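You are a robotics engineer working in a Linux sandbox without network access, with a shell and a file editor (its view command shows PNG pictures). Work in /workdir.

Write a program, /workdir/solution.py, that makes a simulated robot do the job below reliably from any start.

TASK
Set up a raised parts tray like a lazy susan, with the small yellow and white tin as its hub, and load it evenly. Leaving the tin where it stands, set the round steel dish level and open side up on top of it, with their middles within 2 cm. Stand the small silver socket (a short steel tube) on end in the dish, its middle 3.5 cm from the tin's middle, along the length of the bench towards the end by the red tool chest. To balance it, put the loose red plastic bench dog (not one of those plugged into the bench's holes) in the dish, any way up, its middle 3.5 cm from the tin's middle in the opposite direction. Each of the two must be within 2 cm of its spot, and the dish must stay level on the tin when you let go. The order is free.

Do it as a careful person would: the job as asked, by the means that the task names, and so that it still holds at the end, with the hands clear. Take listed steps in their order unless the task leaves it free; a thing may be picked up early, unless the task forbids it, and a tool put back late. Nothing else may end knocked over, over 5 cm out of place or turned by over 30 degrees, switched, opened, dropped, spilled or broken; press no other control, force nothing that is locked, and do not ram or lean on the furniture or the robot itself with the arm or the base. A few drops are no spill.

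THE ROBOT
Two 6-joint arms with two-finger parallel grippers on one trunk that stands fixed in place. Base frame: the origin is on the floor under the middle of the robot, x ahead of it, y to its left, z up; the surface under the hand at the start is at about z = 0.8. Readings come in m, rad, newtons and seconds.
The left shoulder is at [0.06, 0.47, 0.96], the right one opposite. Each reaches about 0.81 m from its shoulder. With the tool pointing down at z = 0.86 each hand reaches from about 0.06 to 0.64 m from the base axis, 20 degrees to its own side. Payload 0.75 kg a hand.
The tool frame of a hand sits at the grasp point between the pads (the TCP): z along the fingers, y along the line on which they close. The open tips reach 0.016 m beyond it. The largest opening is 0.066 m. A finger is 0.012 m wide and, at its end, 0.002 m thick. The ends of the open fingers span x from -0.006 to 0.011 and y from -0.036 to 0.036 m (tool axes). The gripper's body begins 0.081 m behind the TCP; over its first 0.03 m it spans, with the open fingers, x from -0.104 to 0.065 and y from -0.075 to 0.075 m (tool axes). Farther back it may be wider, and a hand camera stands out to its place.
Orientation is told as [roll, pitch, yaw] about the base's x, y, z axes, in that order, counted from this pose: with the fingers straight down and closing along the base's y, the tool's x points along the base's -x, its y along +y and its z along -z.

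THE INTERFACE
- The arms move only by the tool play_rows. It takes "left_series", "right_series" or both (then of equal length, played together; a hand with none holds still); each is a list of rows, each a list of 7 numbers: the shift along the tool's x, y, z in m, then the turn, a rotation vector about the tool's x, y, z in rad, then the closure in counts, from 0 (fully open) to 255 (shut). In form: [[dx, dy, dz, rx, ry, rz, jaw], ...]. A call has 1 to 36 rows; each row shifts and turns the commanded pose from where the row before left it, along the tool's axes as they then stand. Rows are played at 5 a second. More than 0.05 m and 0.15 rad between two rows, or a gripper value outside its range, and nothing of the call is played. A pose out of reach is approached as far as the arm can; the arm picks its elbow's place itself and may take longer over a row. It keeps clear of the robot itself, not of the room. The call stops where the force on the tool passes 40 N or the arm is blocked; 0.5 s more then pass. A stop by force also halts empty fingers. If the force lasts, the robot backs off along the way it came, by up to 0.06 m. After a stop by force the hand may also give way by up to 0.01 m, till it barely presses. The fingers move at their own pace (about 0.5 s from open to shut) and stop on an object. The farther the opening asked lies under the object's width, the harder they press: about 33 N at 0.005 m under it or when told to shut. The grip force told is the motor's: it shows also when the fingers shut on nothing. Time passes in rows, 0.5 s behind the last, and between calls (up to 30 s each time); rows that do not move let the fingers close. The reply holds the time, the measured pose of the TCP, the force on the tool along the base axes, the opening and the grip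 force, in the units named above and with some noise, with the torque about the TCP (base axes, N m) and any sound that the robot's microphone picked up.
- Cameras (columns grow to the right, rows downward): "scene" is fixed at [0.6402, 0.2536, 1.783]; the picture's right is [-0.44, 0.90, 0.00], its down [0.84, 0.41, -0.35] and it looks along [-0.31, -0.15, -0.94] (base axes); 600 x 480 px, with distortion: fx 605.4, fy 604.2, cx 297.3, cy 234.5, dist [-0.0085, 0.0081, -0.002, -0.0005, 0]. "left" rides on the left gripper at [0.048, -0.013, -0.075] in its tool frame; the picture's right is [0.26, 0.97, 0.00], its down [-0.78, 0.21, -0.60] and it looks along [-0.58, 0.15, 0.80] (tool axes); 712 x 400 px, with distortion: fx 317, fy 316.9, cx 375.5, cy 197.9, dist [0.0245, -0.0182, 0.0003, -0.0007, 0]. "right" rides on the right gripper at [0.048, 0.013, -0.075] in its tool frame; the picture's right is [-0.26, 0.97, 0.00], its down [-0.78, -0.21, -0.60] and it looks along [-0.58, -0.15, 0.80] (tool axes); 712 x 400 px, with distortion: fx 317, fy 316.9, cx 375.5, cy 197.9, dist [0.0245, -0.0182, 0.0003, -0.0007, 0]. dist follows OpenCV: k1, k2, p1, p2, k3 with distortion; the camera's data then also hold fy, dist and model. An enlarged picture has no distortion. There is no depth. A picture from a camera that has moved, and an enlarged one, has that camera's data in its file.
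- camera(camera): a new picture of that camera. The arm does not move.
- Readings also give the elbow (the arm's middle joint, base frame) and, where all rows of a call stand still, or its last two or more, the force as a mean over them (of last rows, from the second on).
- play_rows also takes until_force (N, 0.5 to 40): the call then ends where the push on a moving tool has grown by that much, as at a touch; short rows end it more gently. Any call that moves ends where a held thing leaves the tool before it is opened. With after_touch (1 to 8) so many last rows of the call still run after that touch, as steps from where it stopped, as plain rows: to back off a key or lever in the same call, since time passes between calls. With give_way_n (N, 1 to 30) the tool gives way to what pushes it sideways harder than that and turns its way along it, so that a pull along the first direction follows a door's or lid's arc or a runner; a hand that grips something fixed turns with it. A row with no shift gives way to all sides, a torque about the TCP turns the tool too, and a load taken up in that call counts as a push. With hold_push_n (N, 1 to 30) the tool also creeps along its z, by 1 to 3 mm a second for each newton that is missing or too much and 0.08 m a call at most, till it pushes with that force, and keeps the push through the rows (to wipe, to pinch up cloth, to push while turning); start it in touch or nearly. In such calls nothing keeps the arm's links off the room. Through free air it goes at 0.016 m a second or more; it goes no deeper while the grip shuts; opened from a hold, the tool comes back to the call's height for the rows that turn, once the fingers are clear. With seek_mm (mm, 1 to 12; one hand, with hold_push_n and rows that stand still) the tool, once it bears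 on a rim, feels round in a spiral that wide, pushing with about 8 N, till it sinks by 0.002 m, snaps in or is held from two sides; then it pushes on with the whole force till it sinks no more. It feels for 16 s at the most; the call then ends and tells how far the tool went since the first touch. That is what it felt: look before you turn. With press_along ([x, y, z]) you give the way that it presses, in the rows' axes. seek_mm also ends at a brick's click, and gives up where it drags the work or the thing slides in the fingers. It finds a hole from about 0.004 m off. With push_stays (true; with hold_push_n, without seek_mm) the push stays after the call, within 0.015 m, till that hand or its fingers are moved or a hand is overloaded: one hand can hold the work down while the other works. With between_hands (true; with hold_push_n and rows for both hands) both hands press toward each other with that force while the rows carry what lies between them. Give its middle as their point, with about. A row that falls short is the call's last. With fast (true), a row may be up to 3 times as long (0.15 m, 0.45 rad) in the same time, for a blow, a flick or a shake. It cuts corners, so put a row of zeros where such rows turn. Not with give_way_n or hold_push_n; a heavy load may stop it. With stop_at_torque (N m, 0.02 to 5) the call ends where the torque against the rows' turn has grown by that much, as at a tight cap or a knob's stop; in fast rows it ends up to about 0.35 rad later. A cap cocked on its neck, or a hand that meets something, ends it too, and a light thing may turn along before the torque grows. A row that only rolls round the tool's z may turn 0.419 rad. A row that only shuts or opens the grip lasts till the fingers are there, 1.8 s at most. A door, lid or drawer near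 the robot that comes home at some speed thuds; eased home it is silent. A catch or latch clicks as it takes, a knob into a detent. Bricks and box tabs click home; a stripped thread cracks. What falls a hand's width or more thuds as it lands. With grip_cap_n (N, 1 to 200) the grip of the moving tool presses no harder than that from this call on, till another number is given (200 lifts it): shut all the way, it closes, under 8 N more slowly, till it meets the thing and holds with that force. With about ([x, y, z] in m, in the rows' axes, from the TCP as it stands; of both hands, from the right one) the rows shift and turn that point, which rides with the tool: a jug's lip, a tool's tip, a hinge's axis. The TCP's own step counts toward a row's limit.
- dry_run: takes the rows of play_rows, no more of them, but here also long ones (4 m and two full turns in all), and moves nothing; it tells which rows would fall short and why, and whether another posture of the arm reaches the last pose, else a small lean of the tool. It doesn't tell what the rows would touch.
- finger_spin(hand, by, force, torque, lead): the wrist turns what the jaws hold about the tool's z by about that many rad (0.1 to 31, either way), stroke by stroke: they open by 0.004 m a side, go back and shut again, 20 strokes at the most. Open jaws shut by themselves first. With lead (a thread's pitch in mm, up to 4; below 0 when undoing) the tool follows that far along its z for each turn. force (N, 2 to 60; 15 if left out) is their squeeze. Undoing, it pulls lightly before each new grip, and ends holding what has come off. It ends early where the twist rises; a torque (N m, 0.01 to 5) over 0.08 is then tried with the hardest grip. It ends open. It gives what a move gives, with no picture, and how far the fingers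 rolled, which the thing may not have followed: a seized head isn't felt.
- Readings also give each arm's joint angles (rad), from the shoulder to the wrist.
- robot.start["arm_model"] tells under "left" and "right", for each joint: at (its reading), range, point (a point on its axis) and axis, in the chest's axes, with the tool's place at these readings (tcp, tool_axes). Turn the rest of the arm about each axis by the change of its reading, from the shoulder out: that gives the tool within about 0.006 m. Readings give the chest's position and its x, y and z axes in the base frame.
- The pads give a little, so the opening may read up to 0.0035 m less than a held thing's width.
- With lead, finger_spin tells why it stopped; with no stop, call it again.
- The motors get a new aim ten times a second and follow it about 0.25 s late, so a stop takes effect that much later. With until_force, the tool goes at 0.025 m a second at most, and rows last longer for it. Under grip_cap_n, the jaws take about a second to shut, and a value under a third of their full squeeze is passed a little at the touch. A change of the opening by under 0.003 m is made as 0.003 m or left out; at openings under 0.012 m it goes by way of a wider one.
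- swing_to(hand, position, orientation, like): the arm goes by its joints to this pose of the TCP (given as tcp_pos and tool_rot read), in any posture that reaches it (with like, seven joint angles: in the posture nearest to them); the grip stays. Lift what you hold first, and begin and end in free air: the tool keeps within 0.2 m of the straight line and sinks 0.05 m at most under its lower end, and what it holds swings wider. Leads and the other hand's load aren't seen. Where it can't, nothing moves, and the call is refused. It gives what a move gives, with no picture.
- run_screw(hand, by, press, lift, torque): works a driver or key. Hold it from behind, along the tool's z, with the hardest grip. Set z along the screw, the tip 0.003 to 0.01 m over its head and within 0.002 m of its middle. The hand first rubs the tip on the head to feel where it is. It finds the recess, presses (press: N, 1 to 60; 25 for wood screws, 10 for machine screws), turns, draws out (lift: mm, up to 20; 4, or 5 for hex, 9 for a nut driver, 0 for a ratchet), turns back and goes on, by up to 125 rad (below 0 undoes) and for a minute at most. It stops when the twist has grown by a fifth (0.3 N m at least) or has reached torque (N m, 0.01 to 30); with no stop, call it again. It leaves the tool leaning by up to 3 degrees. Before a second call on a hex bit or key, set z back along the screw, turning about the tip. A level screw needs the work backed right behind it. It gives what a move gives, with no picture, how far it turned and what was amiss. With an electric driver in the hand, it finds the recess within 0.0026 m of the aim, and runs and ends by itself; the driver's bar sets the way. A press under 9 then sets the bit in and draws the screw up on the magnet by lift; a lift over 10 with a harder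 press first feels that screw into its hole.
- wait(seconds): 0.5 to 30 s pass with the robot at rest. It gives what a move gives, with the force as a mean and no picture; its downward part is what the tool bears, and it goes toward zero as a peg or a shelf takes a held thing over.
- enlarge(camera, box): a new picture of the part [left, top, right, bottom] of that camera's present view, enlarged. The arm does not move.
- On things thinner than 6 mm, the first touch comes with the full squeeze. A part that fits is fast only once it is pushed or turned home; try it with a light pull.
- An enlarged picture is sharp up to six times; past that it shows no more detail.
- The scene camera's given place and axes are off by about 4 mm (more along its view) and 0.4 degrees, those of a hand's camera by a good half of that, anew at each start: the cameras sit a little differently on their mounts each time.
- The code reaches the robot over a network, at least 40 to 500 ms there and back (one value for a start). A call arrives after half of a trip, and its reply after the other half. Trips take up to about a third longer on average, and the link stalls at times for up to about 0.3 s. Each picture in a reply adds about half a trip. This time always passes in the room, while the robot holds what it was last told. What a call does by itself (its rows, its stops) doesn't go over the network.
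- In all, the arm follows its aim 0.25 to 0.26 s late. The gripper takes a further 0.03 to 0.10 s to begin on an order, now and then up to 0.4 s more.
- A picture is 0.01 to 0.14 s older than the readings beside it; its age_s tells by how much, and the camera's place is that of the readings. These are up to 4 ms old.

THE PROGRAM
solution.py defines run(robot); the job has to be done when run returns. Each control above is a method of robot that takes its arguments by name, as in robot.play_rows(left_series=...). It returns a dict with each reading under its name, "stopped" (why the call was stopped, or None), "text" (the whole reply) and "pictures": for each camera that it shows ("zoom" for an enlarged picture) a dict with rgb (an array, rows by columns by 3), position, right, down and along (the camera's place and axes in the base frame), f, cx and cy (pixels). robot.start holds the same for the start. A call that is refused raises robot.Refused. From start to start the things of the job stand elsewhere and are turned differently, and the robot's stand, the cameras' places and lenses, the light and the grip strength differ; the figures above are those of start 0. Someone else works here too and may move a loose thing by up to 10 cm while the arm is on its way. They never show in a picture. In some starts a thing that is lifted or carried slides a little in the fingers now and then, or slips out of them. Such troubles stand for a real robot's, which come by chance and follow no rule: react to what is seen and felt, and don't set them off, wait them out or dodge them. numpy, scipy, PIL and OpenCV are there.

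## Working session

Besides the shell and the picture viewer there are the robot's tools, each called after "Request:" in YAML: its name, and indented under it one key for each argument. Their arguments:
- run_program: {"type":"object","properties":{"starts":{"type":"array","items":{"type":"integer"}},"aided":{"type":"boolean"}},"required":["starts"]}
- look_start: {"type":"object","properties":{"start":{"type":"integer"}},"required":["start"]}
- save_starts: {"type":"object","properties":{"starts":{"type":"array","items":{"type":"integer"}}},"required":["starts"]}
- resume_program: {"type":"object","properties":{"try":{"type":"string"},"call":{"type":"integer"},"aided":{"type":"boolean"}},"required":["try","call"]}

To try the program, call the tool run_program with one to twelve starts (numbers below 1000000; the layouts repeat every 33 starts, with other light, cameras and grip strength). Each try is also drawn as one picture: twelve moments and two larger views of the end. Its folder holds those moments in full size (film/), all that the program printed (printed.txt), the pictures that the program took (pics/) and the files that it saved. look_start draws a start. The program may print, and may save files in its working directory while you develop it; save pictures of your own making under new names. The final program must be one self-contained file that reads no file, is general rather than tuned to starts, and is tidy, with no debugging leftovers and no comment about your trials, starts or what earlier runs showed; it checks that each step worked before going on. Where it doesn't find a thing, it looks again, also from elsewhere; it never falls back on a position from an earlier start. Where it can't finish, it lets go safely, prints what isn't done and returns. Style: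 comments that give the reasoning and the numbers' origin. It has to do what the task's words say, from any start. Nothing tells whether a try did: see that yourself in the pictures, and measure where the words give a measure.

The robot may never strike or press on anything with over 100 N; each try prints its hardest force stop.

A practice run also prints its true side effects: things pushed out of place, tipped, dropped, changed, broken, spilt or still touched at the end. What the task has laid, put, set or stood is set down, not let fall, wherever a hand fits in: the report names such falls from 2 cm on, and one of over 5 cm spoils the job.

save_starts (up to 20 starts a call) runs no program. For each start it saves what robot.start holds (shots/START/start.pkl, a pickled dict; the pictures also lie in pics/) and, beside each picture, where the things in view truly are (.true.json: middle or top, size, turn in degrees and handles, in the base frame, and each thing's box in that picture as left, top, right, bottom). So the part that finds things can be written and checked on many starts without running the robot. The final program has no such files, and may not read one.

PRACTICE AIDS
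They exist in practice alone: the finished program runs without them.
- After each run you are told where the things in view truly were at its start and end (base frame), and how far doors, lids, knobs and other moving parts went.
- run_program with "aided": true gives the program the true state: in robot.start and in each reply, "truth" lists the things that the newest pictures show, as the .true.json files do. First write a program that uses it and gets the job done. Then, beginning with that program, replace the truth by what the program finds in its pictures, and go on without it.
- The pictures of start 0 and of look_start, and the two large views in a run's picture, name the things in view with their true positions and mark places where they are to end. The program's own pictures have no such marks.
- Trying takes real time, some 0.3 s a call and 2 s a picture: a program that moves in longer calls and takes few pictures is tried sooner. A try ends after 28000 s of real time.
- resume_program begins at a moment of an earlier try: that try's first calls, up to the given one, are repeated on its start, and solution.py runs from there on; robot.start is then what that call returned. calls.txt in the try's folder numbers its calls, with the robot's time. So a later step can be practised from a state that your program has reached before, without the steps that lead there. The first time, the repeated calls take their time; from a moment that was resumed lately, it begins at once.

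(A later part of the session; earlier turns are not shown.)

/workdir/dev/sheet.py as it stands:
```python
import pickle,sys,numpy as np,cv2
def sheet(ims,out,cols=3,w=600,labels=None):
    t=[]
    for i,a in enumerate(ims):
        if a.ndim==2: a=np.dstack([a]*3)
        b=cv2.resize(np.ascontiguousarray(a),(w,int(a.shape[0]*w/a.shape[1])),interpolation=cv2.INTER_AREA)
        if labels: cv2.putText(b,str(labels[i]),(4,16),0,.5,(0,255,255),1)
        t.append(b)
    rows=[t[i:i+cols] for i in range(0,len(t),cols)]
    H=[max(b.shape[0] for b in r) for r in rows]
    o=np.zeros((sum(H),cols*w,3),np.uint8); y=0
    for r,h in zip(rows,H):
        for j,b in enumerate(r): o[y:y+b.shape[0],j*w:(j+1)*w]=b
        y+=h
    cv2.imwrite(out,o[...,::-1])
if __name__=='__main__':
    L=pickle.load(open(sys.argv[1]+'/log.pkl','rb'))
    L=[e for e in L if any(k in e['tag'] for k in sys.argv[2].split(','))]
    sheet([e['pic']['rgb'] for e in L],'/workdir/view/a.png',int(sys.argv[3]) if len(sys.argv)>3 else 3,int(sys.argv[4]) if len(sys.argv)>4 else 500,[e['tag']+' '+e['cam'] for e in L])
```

```bash
cd /workdir && cut -c1-230 runs/007_start2/trace.txt; ls runs/007_start2 runs/007_start2/film; du -sh runs/007_start2
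```

```text
[  4.3 c1 p0]  follow left n 16 to [  60.1  220.  1050.2] err [-0.8  1.9  2.8] 0.9deg q [-1.58, -0.18, 1.78, 0.01, 1.53, -0.01] trail [ 10.  -10.7   3.3  -7.5   3.3  15.2]
[  8.3 c2 p0]  follow right n 17 to [  60.1 -220.  1050.2] err [-1.6 -1.6  4. ] 1.1deg q [1.59, -0.18, 1.77, -0.01, 1.53, 0.02] trail [-7.5 -9.7  6.4 14.2  2.1 -7.5]
[  8.3 c2 p0] SURVEY
[  8.3 c9 p7]   rest dish fit 0.64 at [415.8 323.  821. ] foot 800.0 lean 0.0 | true d [-18.2  -3.    0. ] foot 800 tilt 0
[  8.3 c10 p8]   rest tin fit 0.65 at [317.   40.4 836. ] foot 800.0 lean 0.0 | true d [-18.   -3.6   0. ] foot 800 tilt 0
[  8.3 c11 p9]   rest socket fit 0.57 at [638.8 -47.7 814. ] foot 800.0 lean 0.0 | true d [147.8 159.3   0. ] foot 800 tilt 0
[  8.3 c12 p10]   rest socket fit 0.95 at [ 474.  -210.6  814. ] foot 800.0 lean 0.0 | true d [-17.   -3.6   0. ] foot 800 tilt 0
[  8.3 c13 p11]   rest dog fit 0.97 at [ 435.8 -127.6  820.5] foot 800.0 lean 0.0 | true d [-17.2  -3.6   0.5] foot 800 tilt 0
[  8.3 c13 p11] PLAN dish left cost 0.97 final True spot [317.   40.4 872. ] tilt 19 width 0.002
[  8.3 c13 p11] PICK
[ 13.9 c14 p11]  jaw left 66 -> 66.0 force 0.0
[ 17.5 c15 p11]  follow left n 15 to [327.8 268.7 928.8] err [1.8 0.9 2.6] 1.1deg q [-0.83, 0.16, 1.9, 0.38, 1.03, 0.02] trail [-1.1 12.  -6.7 13.3 -1.6 -6.5]
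[ 17.5 c16 p12]  look left located True pose [313.2 267.7 931.3] jump [-16.4  -1.9  -0.1] 1.5deg errors [-14.6  -1.7   4.6  22.2   3.3  -9.  -16.   -1.8  -0.4]
[ 17.5 c16 p12]   rest dish fit 0.56 at [415.7 323.  821. ] foot 800.0 lean 0.0 | true d [-18.3  -3.    0. ] foot 800 tilt 0
[ 17.5 c17 p13]  look left located True pose [314.  267.7 931.4] jump [0.8 0.  0.1] 0.2deg errors [-14.6  -1.2   4.7  24.5   3.1 -10.1 -16.   -1.8  -0.5]
[ 17.5 c17 p13]   fit dish fit 0.53 at [415.  322.5 821. ] foot 800.0 lean 0.0 | true d [-19.   -3.5   0. ] foot 800 tilt 0 moved [-0.7 -0.4  0. ] 0.0
[ 20.8 c18 p13]  jaw left 26 -> 26.0 force 0.0
[ 22.3 c19 p13]  follow left n 5 to [338.4 274.9 891. ] err [-2.6  0.5  0.5] 0.2deg q [-0.75, 0.27, 1.92, 0.39, 0.89, 0.04] trail [ 5.5 20.7 -4.1 16.6 -1.   3. ]
[ 22.3 c20 p14]  look left located True pose [336.6 276.  891.8] jump [0.7 0.5 0.3] 0.2deg errors [-12.5  -0.8   5.4  22.9   1.8  -6.9 -16.2  -2.    0.1]
[ 22.3 c20 p14]   fit dish fit 0.47 at [415.6 322.8 821. ] foot 800.0 lean 0.0 | true d [-18.4  -3.2   0. ] foot 800 tilt 0 moved [0.6 0.3 0. ] 0.0
[ 24.7 c21 p14]  follow left n 1 to [347.6 280.1 862.7] err [-4.   1.  -4.1] 0.5deg q [-0.72, 0.35, 1.94, 0.43, 0.79, 0.01] trail [10.5 17.1 -7.1 15.1  2.4  6. ]
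[ 25.5 c22 p14]  follow left n 1 to [347.6 280.1 862.7] err [-1.2  3.1  2. ] 0.3deg q [-0.71, 0.33, 1.94, 0.43, 0.8, 0.02] trail [  4.7  -9.3 -22.2  17.3   9.1  -0.5]
[ 26.3 c23 p14]  follow left n 1 to [347.6 280.1 862.7] err [ 1.3 -2.3  5.6] 1.0deg q [-0.72, 0.33, 1.93, 0.43, 0.8, 0.01] trail [ -1.   19.  -19.2  17.5   8.7  -0.7]
[ 27.1 c24 p14]  follow left n 1 to [347.6 280.1 862.7] err [-2.8  1.  -2.7] 1.0deg q [-0.72, 0.35, 1.94, 0.43, 0.8, 0.02] trail [ 6.8 14.7 -0.1 17.1  5.6 -4.4]
[ 27.1 c25 p15]  look left located True pose [345.7 281.5 860.5] jump [0.9 0.4 0.6] 0.2deg errors [-12.7  -3.6   6.6  23.6   3.4  -9.  -15.8  -2.4   0.1]
[ 27.1 c25 p15]   fit dish fit 0.36 at [414.2 323.9 821. ] foot 800.0 lean 0.0 | true d [-19.8  -2.1   0. ] foot 800 tilt 0 moved [-1.4  1.   0. ] 0.0
[ 29.1 c26 p15]  follow left n 1 to [354.8 286.1 834.4] err [-4.1 -0.4 -1.4] 0.4deg q [-0.7, 0.42, 1.96, 0.48, 0.71, -0.03] trail [16.7 16.6 -4.9 11.8 -2.7  4.8]
[ 29.9 c27 p15]  follow left n 1 to [354.8 286.1 834.4] err [-2.9  1.  -2.4] 1.1deg q [-0.69, 0.42, 1.96, 0.46, 0.7, -0.03] trail [ 14.7  16.3 -17.7  10.    2.6  11.2]
[ 30.6 c28 p15]  follow left n 1 to [354.8 286.1 834.4] err [-3.  -2.5 -1.6] 0.5deg q [-0.7, 0.42, 1.96, 0.47, 0.7, -0.02] trail [  4.4  14.8 -20.7  17.5   8.8   8.3]
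[ 31.5 c29 p15]  follow left n 1 to [354.8 286.1 834.4] err [ 0.2 -2.1  0.3] 0.3deg q [-0.7, 0.42, 1.95, 0.48, 0.71, -0.02] trail [  9.6  13.6 -18.1  13.9   9.5   1.2]
[ 31.5 c30 p16]  look left located True pose [355.1 284.3 834.2] jump [ 0.1  0.3 -0.5] 0.3deg errors [-14.4  -2.4   8.2  22.9   3.1  -8.3 -15.6  -2.3   0.5]
[ 31.5 c30 p16]   fit dish fit 0.32 at [415.4 322.4 821. ] foot 800.0 lean 0.0 | true d [-18.6  -3.6   0. ] foot 800 tilt 0 moved [ 1.2 -1.5  0. ] 0.0
[ 34.8 c31 p16]  jaw left 2 -> 2.4 force 33.2
[ 35.6 c32 p16]  jaw left 0 -> 2.4 force 32.8
[ 35.6 c33 p17]  look left located True pose [356.4 285.2 834.6] jump [1.  0.6 0.1] 0.1deg errors [-13.4  -2.5   8.8  25.2   1.2 -10.7 -15.8  -2.1   0.4]
[ 35.6 c33 p17]   fit dish fit 0.28 at [419.9 326.9 821. ] foot 800.0 lean 0.0 | true d [-13.1  -0.1  -1. ] foot 799 tilt 1 moved [4.5 4.6 0. ] 0.0
[ 37.6 c34 p17]  follow left n 1 to [356.4 285.2 854.6] err [-3.4 -1.2 -0.4] 1.3deg q [-0.69, 0.37, 1.93, 0.43, 0.77, 0.02] trail [ 12.6 -20.6 -21.7  14.    8.1  13.8]
[ 37.6 c35 p18]  look left located True pose [353.8 284.4 854. ] jump [ 0.8  0.3 -0.2] 0.2deg errors [-14.1  -1.4   8.8  26.    0.8 -11.4 -15.5  -2.2   0.6]
[ 37.6 c35 p18]   fit dish fit 0.30 at [420.6 330.1 832.1] foot 808.6 lean 2.3 | true d [-8.4  3.1 -6.9] foot 816 tilt 1 moved [ 4.2  2.9 -7.3] 3.1
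[ 37.6 c35 p18]   held [ 5.  69.4 46.7] axis [0.013, 0.286, -0.958] width 2.4
[ 37.6 c35 p18] SET_DOWN
[ 42.3 c36 p18]  follow left n 16 to [237.2  34.9 937.8] err [-7.4 -1.1  0.2] 0.5deg q [-1.27, 0.58, 1.28, 0.27, 1.21, 0.2] trail [11.6 13.2 -6.9  5.5  3.6 14.9]
[ 42.3 c37 p19]  look left located False pose [231.1  33.6 938. ] jump [ 1.3 -0.1  0. ] 0.1deg errors [-14.1  -1.4   8.8  26.    0.8 -11.4 -15.5  -2.2   0.6]
[ 42.3 c37 p19]   fit dish fit 0.41 at [304.9  41.8 911.7] foot 887.8 lean 2.7 | true d [-14.1  -0.2  -8.3] foot 892 tilt 4 moved [-6.   2.8 -1.3] 3.8
[ 42.3 c37 p19]   held [ 7.8 63.3 46.3] axis [0.006, 0.239, -0.971] width 2.4
[ 44.3 c38 p19]  follow left n 1 to [244.5  32.3 929.8] err [-5.6  0.  -3.7] 0.2deg q [-1.23, 0.61, 1.26, 0.22, 1.2, 0.26] trail [ 17.5  15.9 -25.   -4.6   9.2  17.5]
[ 45.3 c39 p19]  follow left n 1 to [244.5  32.3 929.8] err [ 0.5 -0.5 -0.4] 0.2deg q [-1.22, 0.61, 1.25, 0.22, 1.21, 0.27] trail [ 16.5  14.7 -24.5  -3.7  12.3  14.6]
[ 45.3 c40 p20]  look left located False pose [246.5  32.  929. ] jump [ 1.4  0.2 -0.4] 0.2deg errors [-14.1  -1.4   8.8  26.    0.8 -11.4 -15.5  -2.2   0.6]
[ 45.3 c40 p20]   fit dish fit 0.41 at [319.5  40.5 898.2] foot 876.6 lean 0.5 | true d [-13.5   0.5  -9.8] foot 875 tilt 7 moved [ 0.6  0.5 -0.9] 0.6
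[ 45.3 c40 p20]   held [ 8.3 63.7 47.3] axis [0.013, 0.23, -0.973] width 2.4
[ 47.0 c41 p20]  follow left n 1 to [244.2  31.6 923.3] err [-9.1 -1.1 -3.4] 0.3deg q [-1.24, 0.62, 1.27, 0.22, 1.19, 0.25] trail [ 16.5  19.9 -15.7  -7.1  11.9  17.5]
[ 48.0 c42 p20]  follow left n 1 to [244.2  31.6 923.3] err [-4.1  0.6 -3.6] 0.6deg q [-1.23, 0.63, 1.25, 0.21, 1.2, 0.27] trail [ 17.5  18.  -24.3  -2.2  14.3  17.5]
[ 48.8 c43 p20]  follow left n 1 to [244.2  31.6 923.3] err [ 2.2  2.4 -0.3] 0.4deg q [-1.22, 0.63, 1.25, 0.22, 1.21, 0.27] trail [ 12.8 -22.5 -25.   -0.4  12.6  13.2]
[ 49.5 c44 p20]  follow left n 1 to [244.2  31.6 923.3] err [-4.3 -3.7  1.3] 0.9deg q [-1.23, 0.62, 1.25, 0.21, 1.2, 0.25] trail [  7.9 -18.4 -25.   -3.5   8.2  12.6]
[ 49.5 c45 p21]  look left located False pose [240.6  27.7 924.4] jump [ 0.7 -0.1 -0.3] 0.2deg errors [-14.1  -1.4   8.8  26.    0.8 -11.4 -15.5  -2.2   0.6]
[ 49.5 c45 p21]   fit dish fit 0.43 at [312.6  35.2 894.1] foot 872.8 lean 0.2 | true d [-15.4   0.2  -8.9] foot 870 tilt 7 moved [-0.8 -0.9  1. ] 2.0
[ 49.5 c45 p21]   held [ 7.4 63.1 46.1] axis [-0.003, 0.235, -0.972] width 2.4
[ 52.1 c46 p21]  jaw left 26 -> 25.7 force 0.1
[ 53.9 c47 p21]  follow left n 3 to [224.6  25.4 988.4] err [-3.5 -2.1  3. ] 0.9deg q [-1.27, 0.55, 1.14, 0.21, 1.35, 0.26] trail [  4.6 -16.1 -25.   -2.1  16.1  14.8]
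[ 57.3 c48 p21]  follow left n 14 to [  60.1  220.  1050.2] err [-2.8  2.8  2. ] 1.4deg q [-1.51, -0.19, 1.78, -0.02, 1.52, 0.05] trail [16.3  0.3 -8.2 -7.5 15.  17.5]
[ 57.3 c48 p21] SURVEY
[ 57.3 c49 p22]   rest dish fit 0.51 at [308.6  29.7 893. ] foot 872.0 lean 0.0 | true d [-16.4  -4.3   0. ] foot 872 tilt 0
[ 57.3 c50 p23]   rest socket fit 0.95 at [ 474.  -210.6  814. ] foot 800.0 lean 0.0 | true d [-17.   -3.6   0. ] foot 800 tilt 0
[ 57.3 c51 p24]   rest dog fit 0.97 at [ 435.9 -127.6  820.5] foot 800.0 lean 0.0 | true d [-17.1  -3.6   0.5] foot 800 tilt 0
[ 57.3 c51 p24] PLAN socket right cost 2.09 final True spot [317.   75.4 884. ] tilt 15 width 0.018
[ 57.3 c51 p24] PICK
[ 60.1 c52 p24]  jaw right 66 -> 66.0 force 0.0
[ 66.6 c53 p24]  follow right n 29 to [ 505.6 -210.6  920.4] err [3.9 2.9 3.8] 1.1deg q [0.48, 1.05, 0.51, 0.14, 1.82, 0.49] trail [ -2.3 -23.3  22.5  -5.   -7.5   1. ]
[ 66.6 c54 p25]  look right located True pose [ 492.6 -216.2  928.1] jump [-16.9  -8.5   3.9] 4.5deg errors [ -3.3  -1.9   5.2  38.9  40.2 -47.2  -6.5  -9.3   1. ]
[ 66.6 c54 p25]   rest socket fit 0.76 at [ 473.9 -210.4  814. ] foot 800.0 lean 0.0 | true d [-17.1  -3.4   0. ] foot 800 tilt 0
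[ 66.6 c55 p26]  look right located True pose [ 492.9 -216.5  927.9] jump [ 0.3 -0.3 -0.2] 0.1deg errors [ -3.8  -1.8   5.2  39.9  40.2 -46.5  -6.4  -9.3   1. ]
[ 66.6 c55 p26]   fit socket fit 0.59 at [ 472.8 -210.5  814. ] foot 800.0 lean 0.0 | true d [-18.2  -3.5   0. ] foot 800 tilt 0 moved [-1.1 -0.1  0. ] 0.0
[ 70.4 c56 p26]  jaw right 42 -> 42.0 force 0.0
[ 72.2 c57 p26]  follow right n 6 to [ 493.4 -216.   881.8] err [ -4.1  -1.5 -19. ] 2.2deg q [0.47, 1.02, 0.77, 0.14, 1.54, 0.76] trail [ -0.8 -57.3  14.2  -7.5  -4.1   6.7]
[ 72.2 c58 p27]  look right located True pose [ 489.1 -217.   862.7] jump [-0.2  0.5 -0.1] 0.1deg errors [ -3.5  -1.4   5.8  41.3  39.7 -47.5  -6.5  -9.1   0.9]
[ 72.2 c58 p27]   fit socket fit 0.76 at [ 473.3 -209.8  814. ] foot 800.0 lean 0.0 | true d [-17.7  -2.8   0. ] foot 800 tilt 0 moved [0.4 0.8 0. ] 0.0
[ 74.0 c59 p27]  follow right n 1 to [ 486.3 -213.3  852.8] err [-0.7  1.5 -0.1] 0.3deg q [0.49, 1.0, 0.85, 0.14, 1.45, 0.76] trail [  1.4 -60.   18.3  -7.5  -7.5  -4.4]
[ 74.8 c60 p27]  follow right n 1 to [ 486.3 -213.3  852.8] err [-0.2  0.1  0.5] 0.6deg q [0.49, 0.99, 0.86, 0.13, 1.44, 0.76] trail [ -5.5 -54.4  10.9  -2.4  -0.3  -0.7]
[ 74.8 c61 p28]  look right located True pose [ 486.4 -213.   853.7] jump [0.3 0.1 0.4] 0.1deg errors [ -3.4  -1.8   5.5  41.2  39.8 -48.   -6.6  -9.    1. ]
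[ 74.8 c61 p28]   fit socket fit 0.78 at [ 473.7 -210.1  814. ] foot 800.0 lean 0.0 | true d [-17.3  -3.1   0. ] foot 800 tilt 0 moved [ 0.4 -0.3  0. ] 0.0
[ 77.0 c62 p28]  follow right n 1 to [ 479.2 -211.6  823.8] err [-2.7  1.4 -6.8] 0.5deg q [0.5, 1.02, 0.93, 0.14, 1.35, 0.75] trail [-0.4 -4.6  3.7 -1.4  6.7  2.7]
[ 77.8 c63 p28]  follow right n 1 to [ 479.2 -211.6  823.8] err [-0.2  2.  -1.9] 0.2deg q [0.5, 1.02, 0.91, 0.14, 1.36, 0.75] trail [ -6.5 -31.8  -2.   -3.4   4.5   1.4]
[ 78.6 c64 p28]  follow right n 1 to [ 479.2 -211.6  823.8] err [ 1.   1.2 -1.2] 0.1deg q [0.49, 1.02, 0.91, 0.14, 1.37, 0.75] trail [ -7.  -39.7  15.8  -5.2  -6.5  -4.6]
[ 79.4 c65 p28]  follow right n 1 to [ 479.2 -211.6  823.8] err [-0.2 -0.4 -3. ] 0.3deg q [0.49, 1.02, 0.92, 0.14, 1.36, 0.75] trail [ -6.3 -46.5  17.5  -5.8  -6.2  -6.2]
[ 79.4 c66 p29]  look right located True pose [ 479.4 -211.5  820.7] jump [ 0.4  0.5 -0.1] 0.1deg errors [ -2.4  -1.4   5.8  40.6  38.2 -46.9  -6.7  -9.1   1.3]
[ 79.4 c66 p29]   fit socket fit 0.81 at [ 473.3 -210.6  814. ] foot 800.0 lean 0.0 | true d [-17.7  -3.6   0. ] foot 800 tilt 0 moved [-0.3 -0.5  0. ] 0.0
[ 80.8 c67 p29]  follow right n 1 to [ 478.9 -212.1  823.8] err [-1.5 -1.7 -5.7] 0.4deg q [0.49, 1.01, 0.94, 0.14, 1.35, 0.75] trail [ -6.6 -50.2   4.3  -1.2   6.4  -5.6]
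[ 81.8 c68 p29]  follow right n 1 to [ 478.9 -212.1  823.8] err [-0.6  0.2 -0.3] 0.2deg q [0.49, 1.01, 0.93, 0.14, 1.36, 0.75] trail [ -6.5 -47.7 -15.9   0.1  11.4  -2.9]
[ 83.8 c69 p29]  jaw right 18 -> 18.6 force 1.3
[ 84.7 c70 p29]  jaw right 0 -> 17.3 force 31.6
[ 84.7 c71 p30]  look right located True pose [ 480.7 -211.3  828.1] jump [ 0.5  0.  -0. ] 0.1deg errors [ -2.6  -0.    4.8  42.   39.7 -46.3  -6.2  -9.2   1.4]
[ 84.7 c71 p30]   fit socket fit 0.78 at [ 474.4 -209.6  814. ] foot 800.0 lean 0.0 | true d [-17.6  -3.6  -1. ] foot 801 tilt 0 moved [1.  1.1 0. ] 0.0
[ 86.5 c72 p30]  follow right n 1 to [ 480.7 -211.3  848.1] err [-1.9 -0.4 -5.9] 0.3deg q [0.49, 0.98, 0.91, 0.14, 1.4, 0.76] trail [ -7.4 -50.9 -25.   -1.   22.5   1.2]
[ 86.5 c73 p31]  look right located True pose [ 479.1 -212.   842.1] jump [ 0.3 -0.3 -0.1] 0.0deg errors [ -2.8  -0.9   5.6  41.9  38.  -46.7  -6.4  -9.4   1. ]
[ 86.5 c73 p31]   fit socket fit 0.81 at [ 472.9 -210.5  826.9] foot 812.9 lean 0.4 | true d [-17.1  -4.5  -2.1] foot 815 tilt 0 moved [ 0.2 -0.3 -1.1] 2.2
[ 86.5 c73 p31]   held [ 2.2 -0.3 16.3] axis [0.255, 0.007, -0.967] width 17.3
[ 86.5 c73 p31] SET_DOWN
[ 92.5 c74 p31]  follow right n 19 to [317.3  69.1 933.2] err [-2.   2.6 -4.4] 0.7deg q [1.1, 1.03, 0.52, 0.07, 1.31, 2.69] trail [ -3.8 -26.7  -4.9   2.2  14.9   1.4]
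[ 92.5 c75 p32]  look right located True pose [317.2  73.5 933. ] jump [2.  1.7 4.2] 0.7deg errors [ -5.8   0.4  -4.5  42.   38.  -46.   -8.7  -7.6   2.6]
[ 92.5 c75 p32]   fit socket fit 0.61 at [317.8  81.  922.7] foot 908.5 lean 1.0 | true d [-18.2  -3.    4.7] foot 904 tilt 1 moved [0.7 1.1 4.8] 1.7
[ 92.5 c75 p32]   held [ 4.5  0.5 12. ] axis [0.283, 0.01, -0.959] width 17.3
[ 94.7 c76 p32]  follow right n 1 to [316.5  67.7 915.2] err [-2.6  3.8 -0.9] 0.6deg q [1.09, 0.99, 0.66, 0.08, 1.19, 2.68] trail [ -7.5 -31.6  10.6  15.    4.5  -7.5]
[ 95.4 c77 p32]  follow right n 1 to [316.5  67.7 915.2] err [-2.   2.5 -0.6] 0.6deg q [1.09, 0.99, 0.67, 0.1, 1.19, 2.66] trail [ -7.5 -31.2   5.9   7.5  16.8  -6. ]
[ 96.2 c78 p32]  follow right n 1 to [316.5  67.7 915.2] err [ 2. -1. -1.] 0.4deg q [1.08, 0.99, 0.67, 0.09, 1.19, 2.66] trail [ -4.9 -30.5 -14.5   0.3  21.5   1.7]
[ 97.0 c79 p32]  follow right n 1 to [316.5  67.7 915.2] err [ 1.6 -2.3 -1. ] 0.5deg q [1.08, 0.99, 0.67, 0.09, 1.2, 2.66] trail [  5.6 -28.7 -19.9   8.   20.    8.5]
[ 97.0 c80 p33]  look right located True pose [319.5  64.5 914.1] jump [ 1.5 -0.8 -0.1] 0.3deg errors [ -5.6   0.6  -2.9  43.   35.  -47.4  -8.6  -7.8   2.4]
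[ 97.0 c80 p33]   fit socket fit 0.53 at [321.6  71.8 904.4] foot 889.5 lean 6.8 | true d [-16.4  -3.2   4.4] foot 886 tilt 1 moved [ 1.5 -0.3  0.6] 7.0
[ 97.0 c80 p33]   held [ 4.3  2.  11.3] axis [0.305, -0.103, -0.947] width 17.3
[ 98.7 c81 p33]  follow right n 1 to [316.2  67.8 906.6] err [0.2 1.5 7.1] 0.7deg q [1.05, 1.03, 0.61, 0.21, 1.25, 2.61] trail [ -5.1  12.7 -12.   11.7  17.4  -5.3]
[ 99.8 c82 p33]  follow right n 1 to [316.2  67.8 906.6] err [0.8 5.5 5.1] 1.8deg q [1.05, 1.03, 0.61, 0.22, 1.23, 2.61] trail [-6.2 17.9  6.4  2.  20.5 -1.1]
[100.8 c83 p33]  follow right n 1 to [316.2  67.8 906.6] err [-0.1  3.5  5.3] 1.1deg q [1.05, 1.03, 0.61, 0.22, 1.24, 2.61] trail [-7.5 22.5  8.1 -5.2 22.5  0.3]
[101.8 c84 p33]  follow right n 1 to [316.2  67.8 906.6] err [-0.1  1.4  4.4] 0.5deg q [1.05, 1.03, 0.61, 0.21, 1.25, 2.61] trail [-7.5 22.5 12.5 -4.1 22.5 -4.8]
[101.8 c85 p34]  look right located True pose [317.3  68.1 911.4] jump [ 1.2 -1.   0.3] 0.2deg errors [ -4.6   0.7  -3.   41.5  35.5 -47.4  -8.8  -7.9   2.4]
[101.8 c85 p34]   fit socket fit 0.62 at [317.2  75.7 901.5] foot 887.2 lean 1.6 | true d [-16.8  -3.3   1.5] foot 885 tilt 4 moved [-0.9 -0.1 -0.4] 3.2
[101.8 c85 p34]   held [ 4.1  1.1 11.8] axis [0.288, -0.103, -0.952] width 17.3
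[104.5 c86 p34]  jaw right 42 -> 40.9 force 0.0
[106.2 c87 p34]  follow right n 3 to [317.1  50.1 961.5] err [  5.5  -5.9 -20.2] 2.3deg q [1.02, 0.99, 0.57, 0.19, 1.39, 2.62] trail [ -0.6 -43.4 -25.   14.8  22.5   3.1]
[113.3 c88 p34]  follow right n 32 to [  60.1 -220.  1050.2] err [-0.7 -0.6 -1. ] 1.8deg q [1.56, -0.15, 1.78, -0.06, 1.46, 0.05] trail [ -7.5 -27.1 -12.5  17.5  22.5  -7.5]
[113.3 c88 p34] SURVEY
[113.3 c89 p35]   rest dish fit 0.52 at [308.3  29.9 893. ] foot 872.0 lean 0.0 | true d [-16.7  -4.1   0. ] foot 872 tilt 0
[113.3 c90 p36]   rest socket fit 0.62 at [319.3  76.3 898. ] foot 884.0 lean 0.0 | true d [-17.7  -3.7  -2. ] foot 886 tilt 0
[113.3 c91 p37]   rest dog fit 0.97 at [ 435.9 -127.6  820.5] foot 800.0 lean 0.0 | true d [-17.1  -3.6   0.5] foot 800 tilt 0
[113.3 c91 p37] PLAN dog right cost 0.90 final True spot [317.    5.4 884. ] tilt 10 width 0.027
[113.3 c91 p37] PICK
[116.1 c92 p37]  jaw right 66 -> 65.8 force 0.0
[121.5 c93 p37]  follow right n 24 to [ 424.5 -115.8  942.8] err [ 5.8  0.1 -4.5] 0.3deg q [0.84, 0.83, 0.85, -0.22, 1.44, 1.7] trail [ -1.4 -12.6   2.7   2.3  10.3   9.1]
[121.5 c94 p38]  look right located True pose [ 431.5 -117.8  937.9] jump [ 1.2 -2.  -0.5] 0.4deg errors [ -7.7  -0.3  -1.5  43.3  39.  -49.8  -9.2  -7.9   2.1]
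[121.5 c94 p38]   rest dog fit 0.96 at [ 435.7 -127.6  820.5] foot 800.0 lean 0.0 | true d [-17.3  -3.6   0.5] foot 800 tilt 0
[121.5 c95 p39]  look right located True pose [ 431.8 -117.7  937.8] jump [ 0.3  0.  -0. ] 0.3deg errors [ -8.2  -0.1  -1.7  43.9  38.7 -50.2  -9.   -7.9   2.1]
[121.5 c95 p39]   fit dog fit 0.96 at [ 435.5 -127.6  820.5] foot 800.0 lean 0.0 | true d [-17.5  -3.6   0.5] foot 800 tilt 0 moved [-0.2 -0.   0. ] 0.4
[125.4 c96 p39]  jaw right 51 -> 50.8 force 0.1
[126.8 c97 p39]  follow right n 4 to [ 429.1 -120.8  903.4] err [ 4.   2.3 -5.2] 0.3deg q [0.83, 0.87, 0.93, -0.23, 1.33, 1.72] trail [ -2.2 -17.4  22.5   7.2  -2.6  10.2]
[126.8 c98 p40]  look right located True pose [ 433.9 -118.4  898.2] jump [0.8 0.1 0. ] 0.2deg errors [ -6.7  -0.2  -1.6  43.1  38.  -50.8  -9.2  -7.8   2.2]
[126.8 c98 p40]   fit dog fit 0.96 at [ 435.5 -127.8  820.5] foot 800.0 lean 0.0 | true d [-17.5  -3.8   0.5] foot 800 tilt 0 moved [-0.1 -0.1  0. ] 0.7
[128.7 c99 p40]  follow right n 1 to [ 432.6 -124.8  873.9] err [-1.9 -0.5 -1.9] 0.2deg q [0.82, 0.87, 1.02, -0.23, 1.24, 1.73] trail [ -5.5 -14.    9.5   9.3   5.4   1.9]
[129.5 c100 p40]  follow right n 1 to [ 432.6 -124.8  873.9] err [ 0.6  0.4 -6.3] 0.4deg q [0.82, 0.88, 1.0, -0.22, 1.24, 1.71] trail [-4.7 -7.3 -9.7  8.4 14.5  3. ]
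[130.3 c101 p40]  follow right n 1 to [ 432.6 -124.8  873.9] err [-0.6 -0.7 -5.5] 0.8deg q [0.82, 0.88, 1.0, -0.22, 1.25, 1.71] trail [ -4.6 -36.1  -6.8   8.1  11.3   6.9]
[131.1 c102 p40]  follow right n 1 to [ 432.6 -124.8  873.9] err [ 0.2  0.1 -8. ] 0.2deg q [0.82, 0.88, 1.01, -0.23, 1.23, 1.72] trail [ -4.2 -48.3  -0.8   8.1  12.    2.1]
[131.1 c103 p41]  look right located True pose [ 433.9 -125.   865.3] jump [ 1.2 -0.3 -0.6] 0.1deg errors [ -6.8  -0.1  -1.9  43.8  38.8 -51.2  -9.1  -7.7   2. ]
[131.1 c103 p41]   fit dog fit 0.97 at [ 435.3 -127.6  820.5] foot 800.0 lean 0.0 | true d [-17.7  -3.6   0.5] foot 800 tilt 0 moved [-0.1  0.1  0. ] 0.3
[132.9 c104 p41]  follow right n 1 to [ 436.1 -128.4  844.4] err [-0.8  2.2 -5.8] 0.7deg q [0.82, 0.92, 1.05, -0.24, 1.15, 1.73] trail [-7.5 -5.1  2.   8.  10.9 -5.3]
[133.7 c105 p41]  follow right n 1 to [ 436.1 -128.4  844.4] err [-0.1 -0.3 -4.9] 0.4deg q [0.81, 0.92, 1.04, -0.23, 1.17, 1.72] trail [ -7.5 -34.6  -8.2  11.7  12.6  -7.5]
[134.5 c106 p41]  follow right n 1 to [ 436.1 -128.4  844.4] err [-0.1 -1.4 -4.3] 0.7deg q [0.81, 0.92, 1.04, -0.23, 1.17, 1.72] trail [ -6.8 -44.8   8.   14.4   8.6  -6.4]
[135.3 c107 p41]  follow right n 1 to [ 436.1 -128.4  844.4] err [-0.6 -1.3 -5.8] 0.6deg q [0.81, 0.92, 1.04, -0.23, 1.17, 1.72] trail [ -5.8 -55.2   6.5  14.5  -0.9  -5.1]
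[135.3 c108 p42]  look right located True pose [ 436.6 -130.   837.9] jump [ 1.1 -0.3 -0.6] 0.1deg errors [ -6.1   1.   -1.5  43.1  37.3 -51.7  -9.3  -7.8   2. ]
[135.3 c108 p42]   fit dog fit 0.97 at [ 435.2 -127.6  820.5] foot 800.0 lean 0.0 | true d [-17.8  -3.6   0.5] foot 800 tilt 0 moved [-0.1  0.   0. ] 0.1
[136.9 c109 p42]  follow right n 1 to [ 435.9 -128.3  844.4] err [-2.1  2.9  0.8] 0.5deg q [0.82, 0.9, 1.04, -0.23, 1.17, 1.72] trail [ -2.9 -51.7   3.   12.4  10.4   2.4]
[137.7 c110 p42]  follow right n 1 to [ 435.9 -128.3  844.4] err [-0.   0.  -5.6] 0.7deg q [0.81, 0.92, 1.04, -0.24, 1.17, 1.73] trail [-6.5 -8.2 -6.6  6.8 11.9 -4. ]
[138.5 c111 p42]  follow right n 1 to [ 435.9 -128.3  844.4] err [ 0.7 -1.4 -6.1] 0.7deg q [0.81, 0.92, 1.04, -0.23, 1.17, 1.72] trail [ -5.3 -38.1   8.9  11.6  11.8  -2.2]
[139.5 c112 p42]  follow right n 1 to [ 435.9 -128.3  844.4] err [-1.5 -3.4 -7.8] 1.2deg q [0.81, 0.92, 1.04, -0.23, 1.18, 1.73] trail [ -4.7 -52.1   6.4  16.5   6.7  -2. ]
[141.8 c113 p42]  jaw right 27 -> 27.6 force 3.4
[142.8 c114 p42]  jaw right 0 -> 27.5 force 32.7
[142.8 c115 p43]  look right located True pose [ 434.6 -132.7  837.7] jump [ 1.5 -0.5 -0.2] 0.1deg errors [ -6.3   1.   -1.6  43.   37.5 -51.7  -9.2  -7.8   2. ]
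[142.8 c115 p43]   fit dog fit 0.98 at [ 432.2 -131.3  820.5] foot 800.0 lean 0.0 | true d [-17.8  -5.3  -0.5] foot 800 tilt 3 moved [-3.  -3.7  0. ] 1.9
[144.6 c116 p43]  follow right n 1 to [ 434.6 -132.7  857.7] err [-0.2  1.4 -1.4] 0.2deg q [0.81, 0.89, 1.02, -0.23, 1.22, 1.72] trail [ -7.5 -54.5 -10.6  17.5  12.7  -5.8]
[144.6 c117 p44]  look right located True pose [ 435.7 -131.6  856.1] jump [ 1.3 -0.3 -0.2] 0.2deg errors [ -6.4   1.5  -1.4  42.9  36.9 -50.7  -9.1  -7.7   2. ]
[144.6 c117 p44]   fit dog fit 0.98 at [ 433.6 -129.8  839.2] foot 818.4 lean 1.8 | true d [-17.4  -4.8  -0.8] foot 819 tilt 3 moved [0.2 0.3 0.3] 1.7
[144.6 c117 p44]   held [ 5.7  0.1 16.2] axis [-0.176, -0.053, -0.983] width 27.5
[144.6 c117 p44] SET_DOWN
[149.3 c118 p44]  follow right n 14 to [319.1   7.4 941.4] err [ -4.1   0.6 -11. ] 1.2deg q [1.14, 0.86, 0.83, -0.21, 1.31, 0.68] trail [ -7.5   2.2 -25.   17.5  22.5  -7.5]
[149.3 c119 p45]  look right located True pose [316.2   7.4 932.7] jump [ 1.3 -0.6  2.2] 0.2deg errors [-11.2   0.4  -3.3  40.6  38.9 -53.7 -10.   -6.4   3.3]
[149.3 c119 p45]   fit dog fit 0.74 at [306.9   3.7 920.7] foot 898.9 lean 10.0 | true d [-26.1  -5.3   5.7] foot 895 tilt 1 moved [-7.6 -1.4  5. ] 9.5
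[149.3 c119 p45]   held [12.   2.3  9.8] axis [-0.015, -0.049, -0.999] width 27.5
[151.4 c120 p45]  follow right n 1 to [328.2   9.7 921.5] err [-5.2  1.7  2.5] 0.7deg q [1.09, 1.02, 0.55, -0.09, 1.55, 0.59] trail [ -7.5  12.7 -25.   14.   21.4  -3.4]
[152.4 c121 p45]  follow right n 1 to [328.2   9.7 921.5] err [-1.3  1.4  2.5] 0.5deg q [1.08, 1.03, 0.53, -0.09, 1.55, 0.59] trail [ -7.5  11.3 -14.    0.4  13.8   6.4]
[153.2 c122 p45]  follow right n 1 to [328.2   9.7 921.5] err [-0.2  2.7  1.3] 0.9deg q [1.08, 1.03, 0.55, -0.09, 1.53, 0.6] trail [-7.5 16.8 -1.2  5.4 13.2  2.1]
[154.0 c123 p45]  follow right n 1 to [328.2   9.7 921.5] err [-0.   2.6  1.3] 0.8deg q [1.08, 1.03, 0.54, -0.09, 1.53, 0.6] trail [ -7.5  20.5 -12.4   2.9  22.5  -2.6]
[154.0 c124 p46]  look right located True pose [328.   12.9 923. ] jump [-0.2  0.6  0.2] 0.3deg errors [ -8.5  -5.8  10.   40.6  36.3 -46.3  -7.3  -4.4   3.6]
[154.0 c124 p46]   fit dog fit 0.71 at [318.4   8.8 912.3] foot 891.3 lean 3.6 | true d [-22.6  -4.2   4.3] foot 883 tilt 11 moved [ 1.6  0.1 -0.6] 5.6
[154.0 c124 p46]   held [10.5  1.6 10.4] axis [0.031, -0.006, -0.999] width 27.1
[155.6 c125 p46]  follow right n 1 to [327.2   9.4 913.6] err [3.6 0.8 9.4] 1.2deg q [1.06, 1.03, 0.54, -0.04, 1.54, 0.58] trail [-4.6 22.5 20.4  8.5 17.2 -5.7]
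[156.6 c126 p46]  follow right n 1 to [327.2   9.4 913.6] err [3.1 3.1 9.2] 1.5deg q [1.06, 1.03, 0.54, -0.03, 1.54, 0.57] trail [ 5.3 22.5 22.5  8.  -1.5 -4.9]
[157.5 c127 p46] STOPPED stopped in row 2 (right hand): the force on the tool passed its limit at 40 N (the readings are from after the stop); the commanded pose is now the measured one
[157.5 c127 p46] PRINT Setback: the right arm was stopped: stopped in row 2 (right hand): the force on the tool passed its limit at 40 N (the readings are from after the stop); the commanded pose is now the measured one.
runs/007_start2:
calls.txt
film
film.png
log.pkl
pics
printed.txt
sol_used.txt
solution.py
trace.txt

runs/007_start2/film:
00_0s.png
01_14s.png
02_26s.png
03_38s.png
04_50s.png
05_67s.png
06_84s.png
07_99s.png
08_113s.png
09_129s.png
10_145s.png
11_158s.png
40M	runs/007_start2
```

View /workdir/runs/007_start2/film.png

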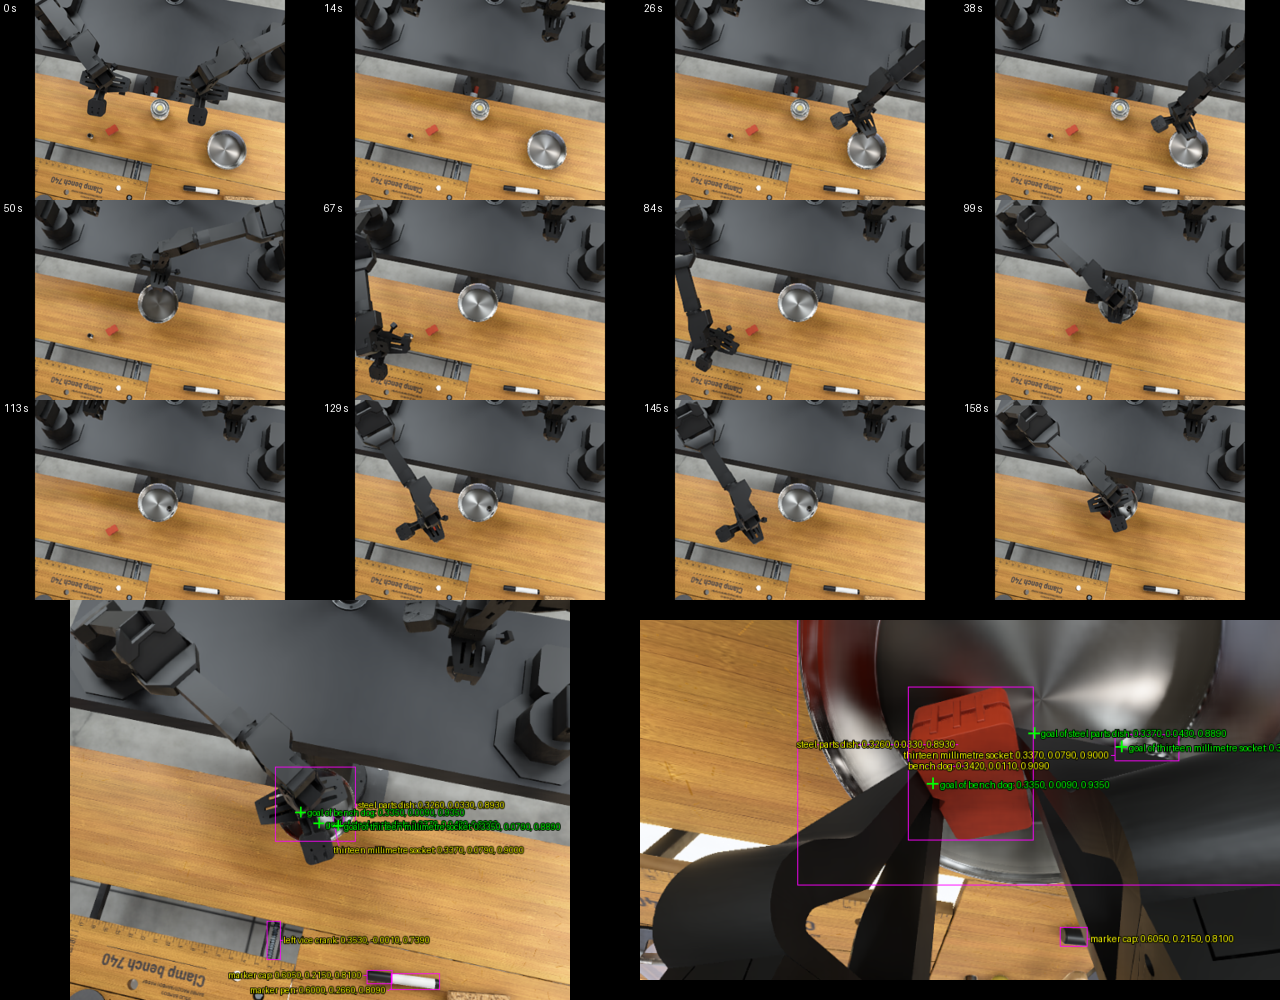

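```bash
cd /workdir && python dev/show.py 007_start2 14,16,17,18,19,21,29,31,32,33,44,45 3 620; head -c 900 runs/007_start2/calls.txt; df -h /workdir | tail -1
```

```text
1 4.3 s play_rows
2 8.3 s play_rows
3 8.4 s enlarge
4 8.7 s enlarge
5 8.9 s enlarge
6 9.1 s enlarge
7 9.3 s enlarge
8 9.5 s enlarge
9 9.9 s enlarge
10 10.3 s enlarge
11 10.8 s enlarge
12 11.3 s enlarge
13 12.0 s enlarge
14 13.9 s play_rows
15 17.5 s play_rows
16 17.6 s camera
17 18.8 s camera
18 20.8 s play_rows
19 22.3 s play_rows
20 22.4 s camera
21 24.7 s play_rows
22 25.5 s play_rows
23 26.3 s play_rows
24 27.1 s play_rows
25 27.1 s camera
26 29.1 s play_rows
27 29.9 s play_rows
28 30.6 s play_rows
29 31.5 s play_rows
30 31.6 s camera
31 34.8 s play_rows
32 35.6 s play_rows
33 35.7 s camera
34 37.6 s play_rows
35 37.6 s camera
36 42.3 s play_rows
37 42.4 s camera
38 44.3 s play_rows
39 45.3 s play_rows
40 45.4 s camera
41 47.0 s play_rows
42 48.0 s play_rows
43 48.8 s play_rows
44 49.5 s play_rows
45 49.6 s camera
46 52.1 s play_rows
47 53.9 s play_rows
48 57.3 s play_rows
49 57.3 s /dev/vda        252G  1.6G   80G   2% /
```

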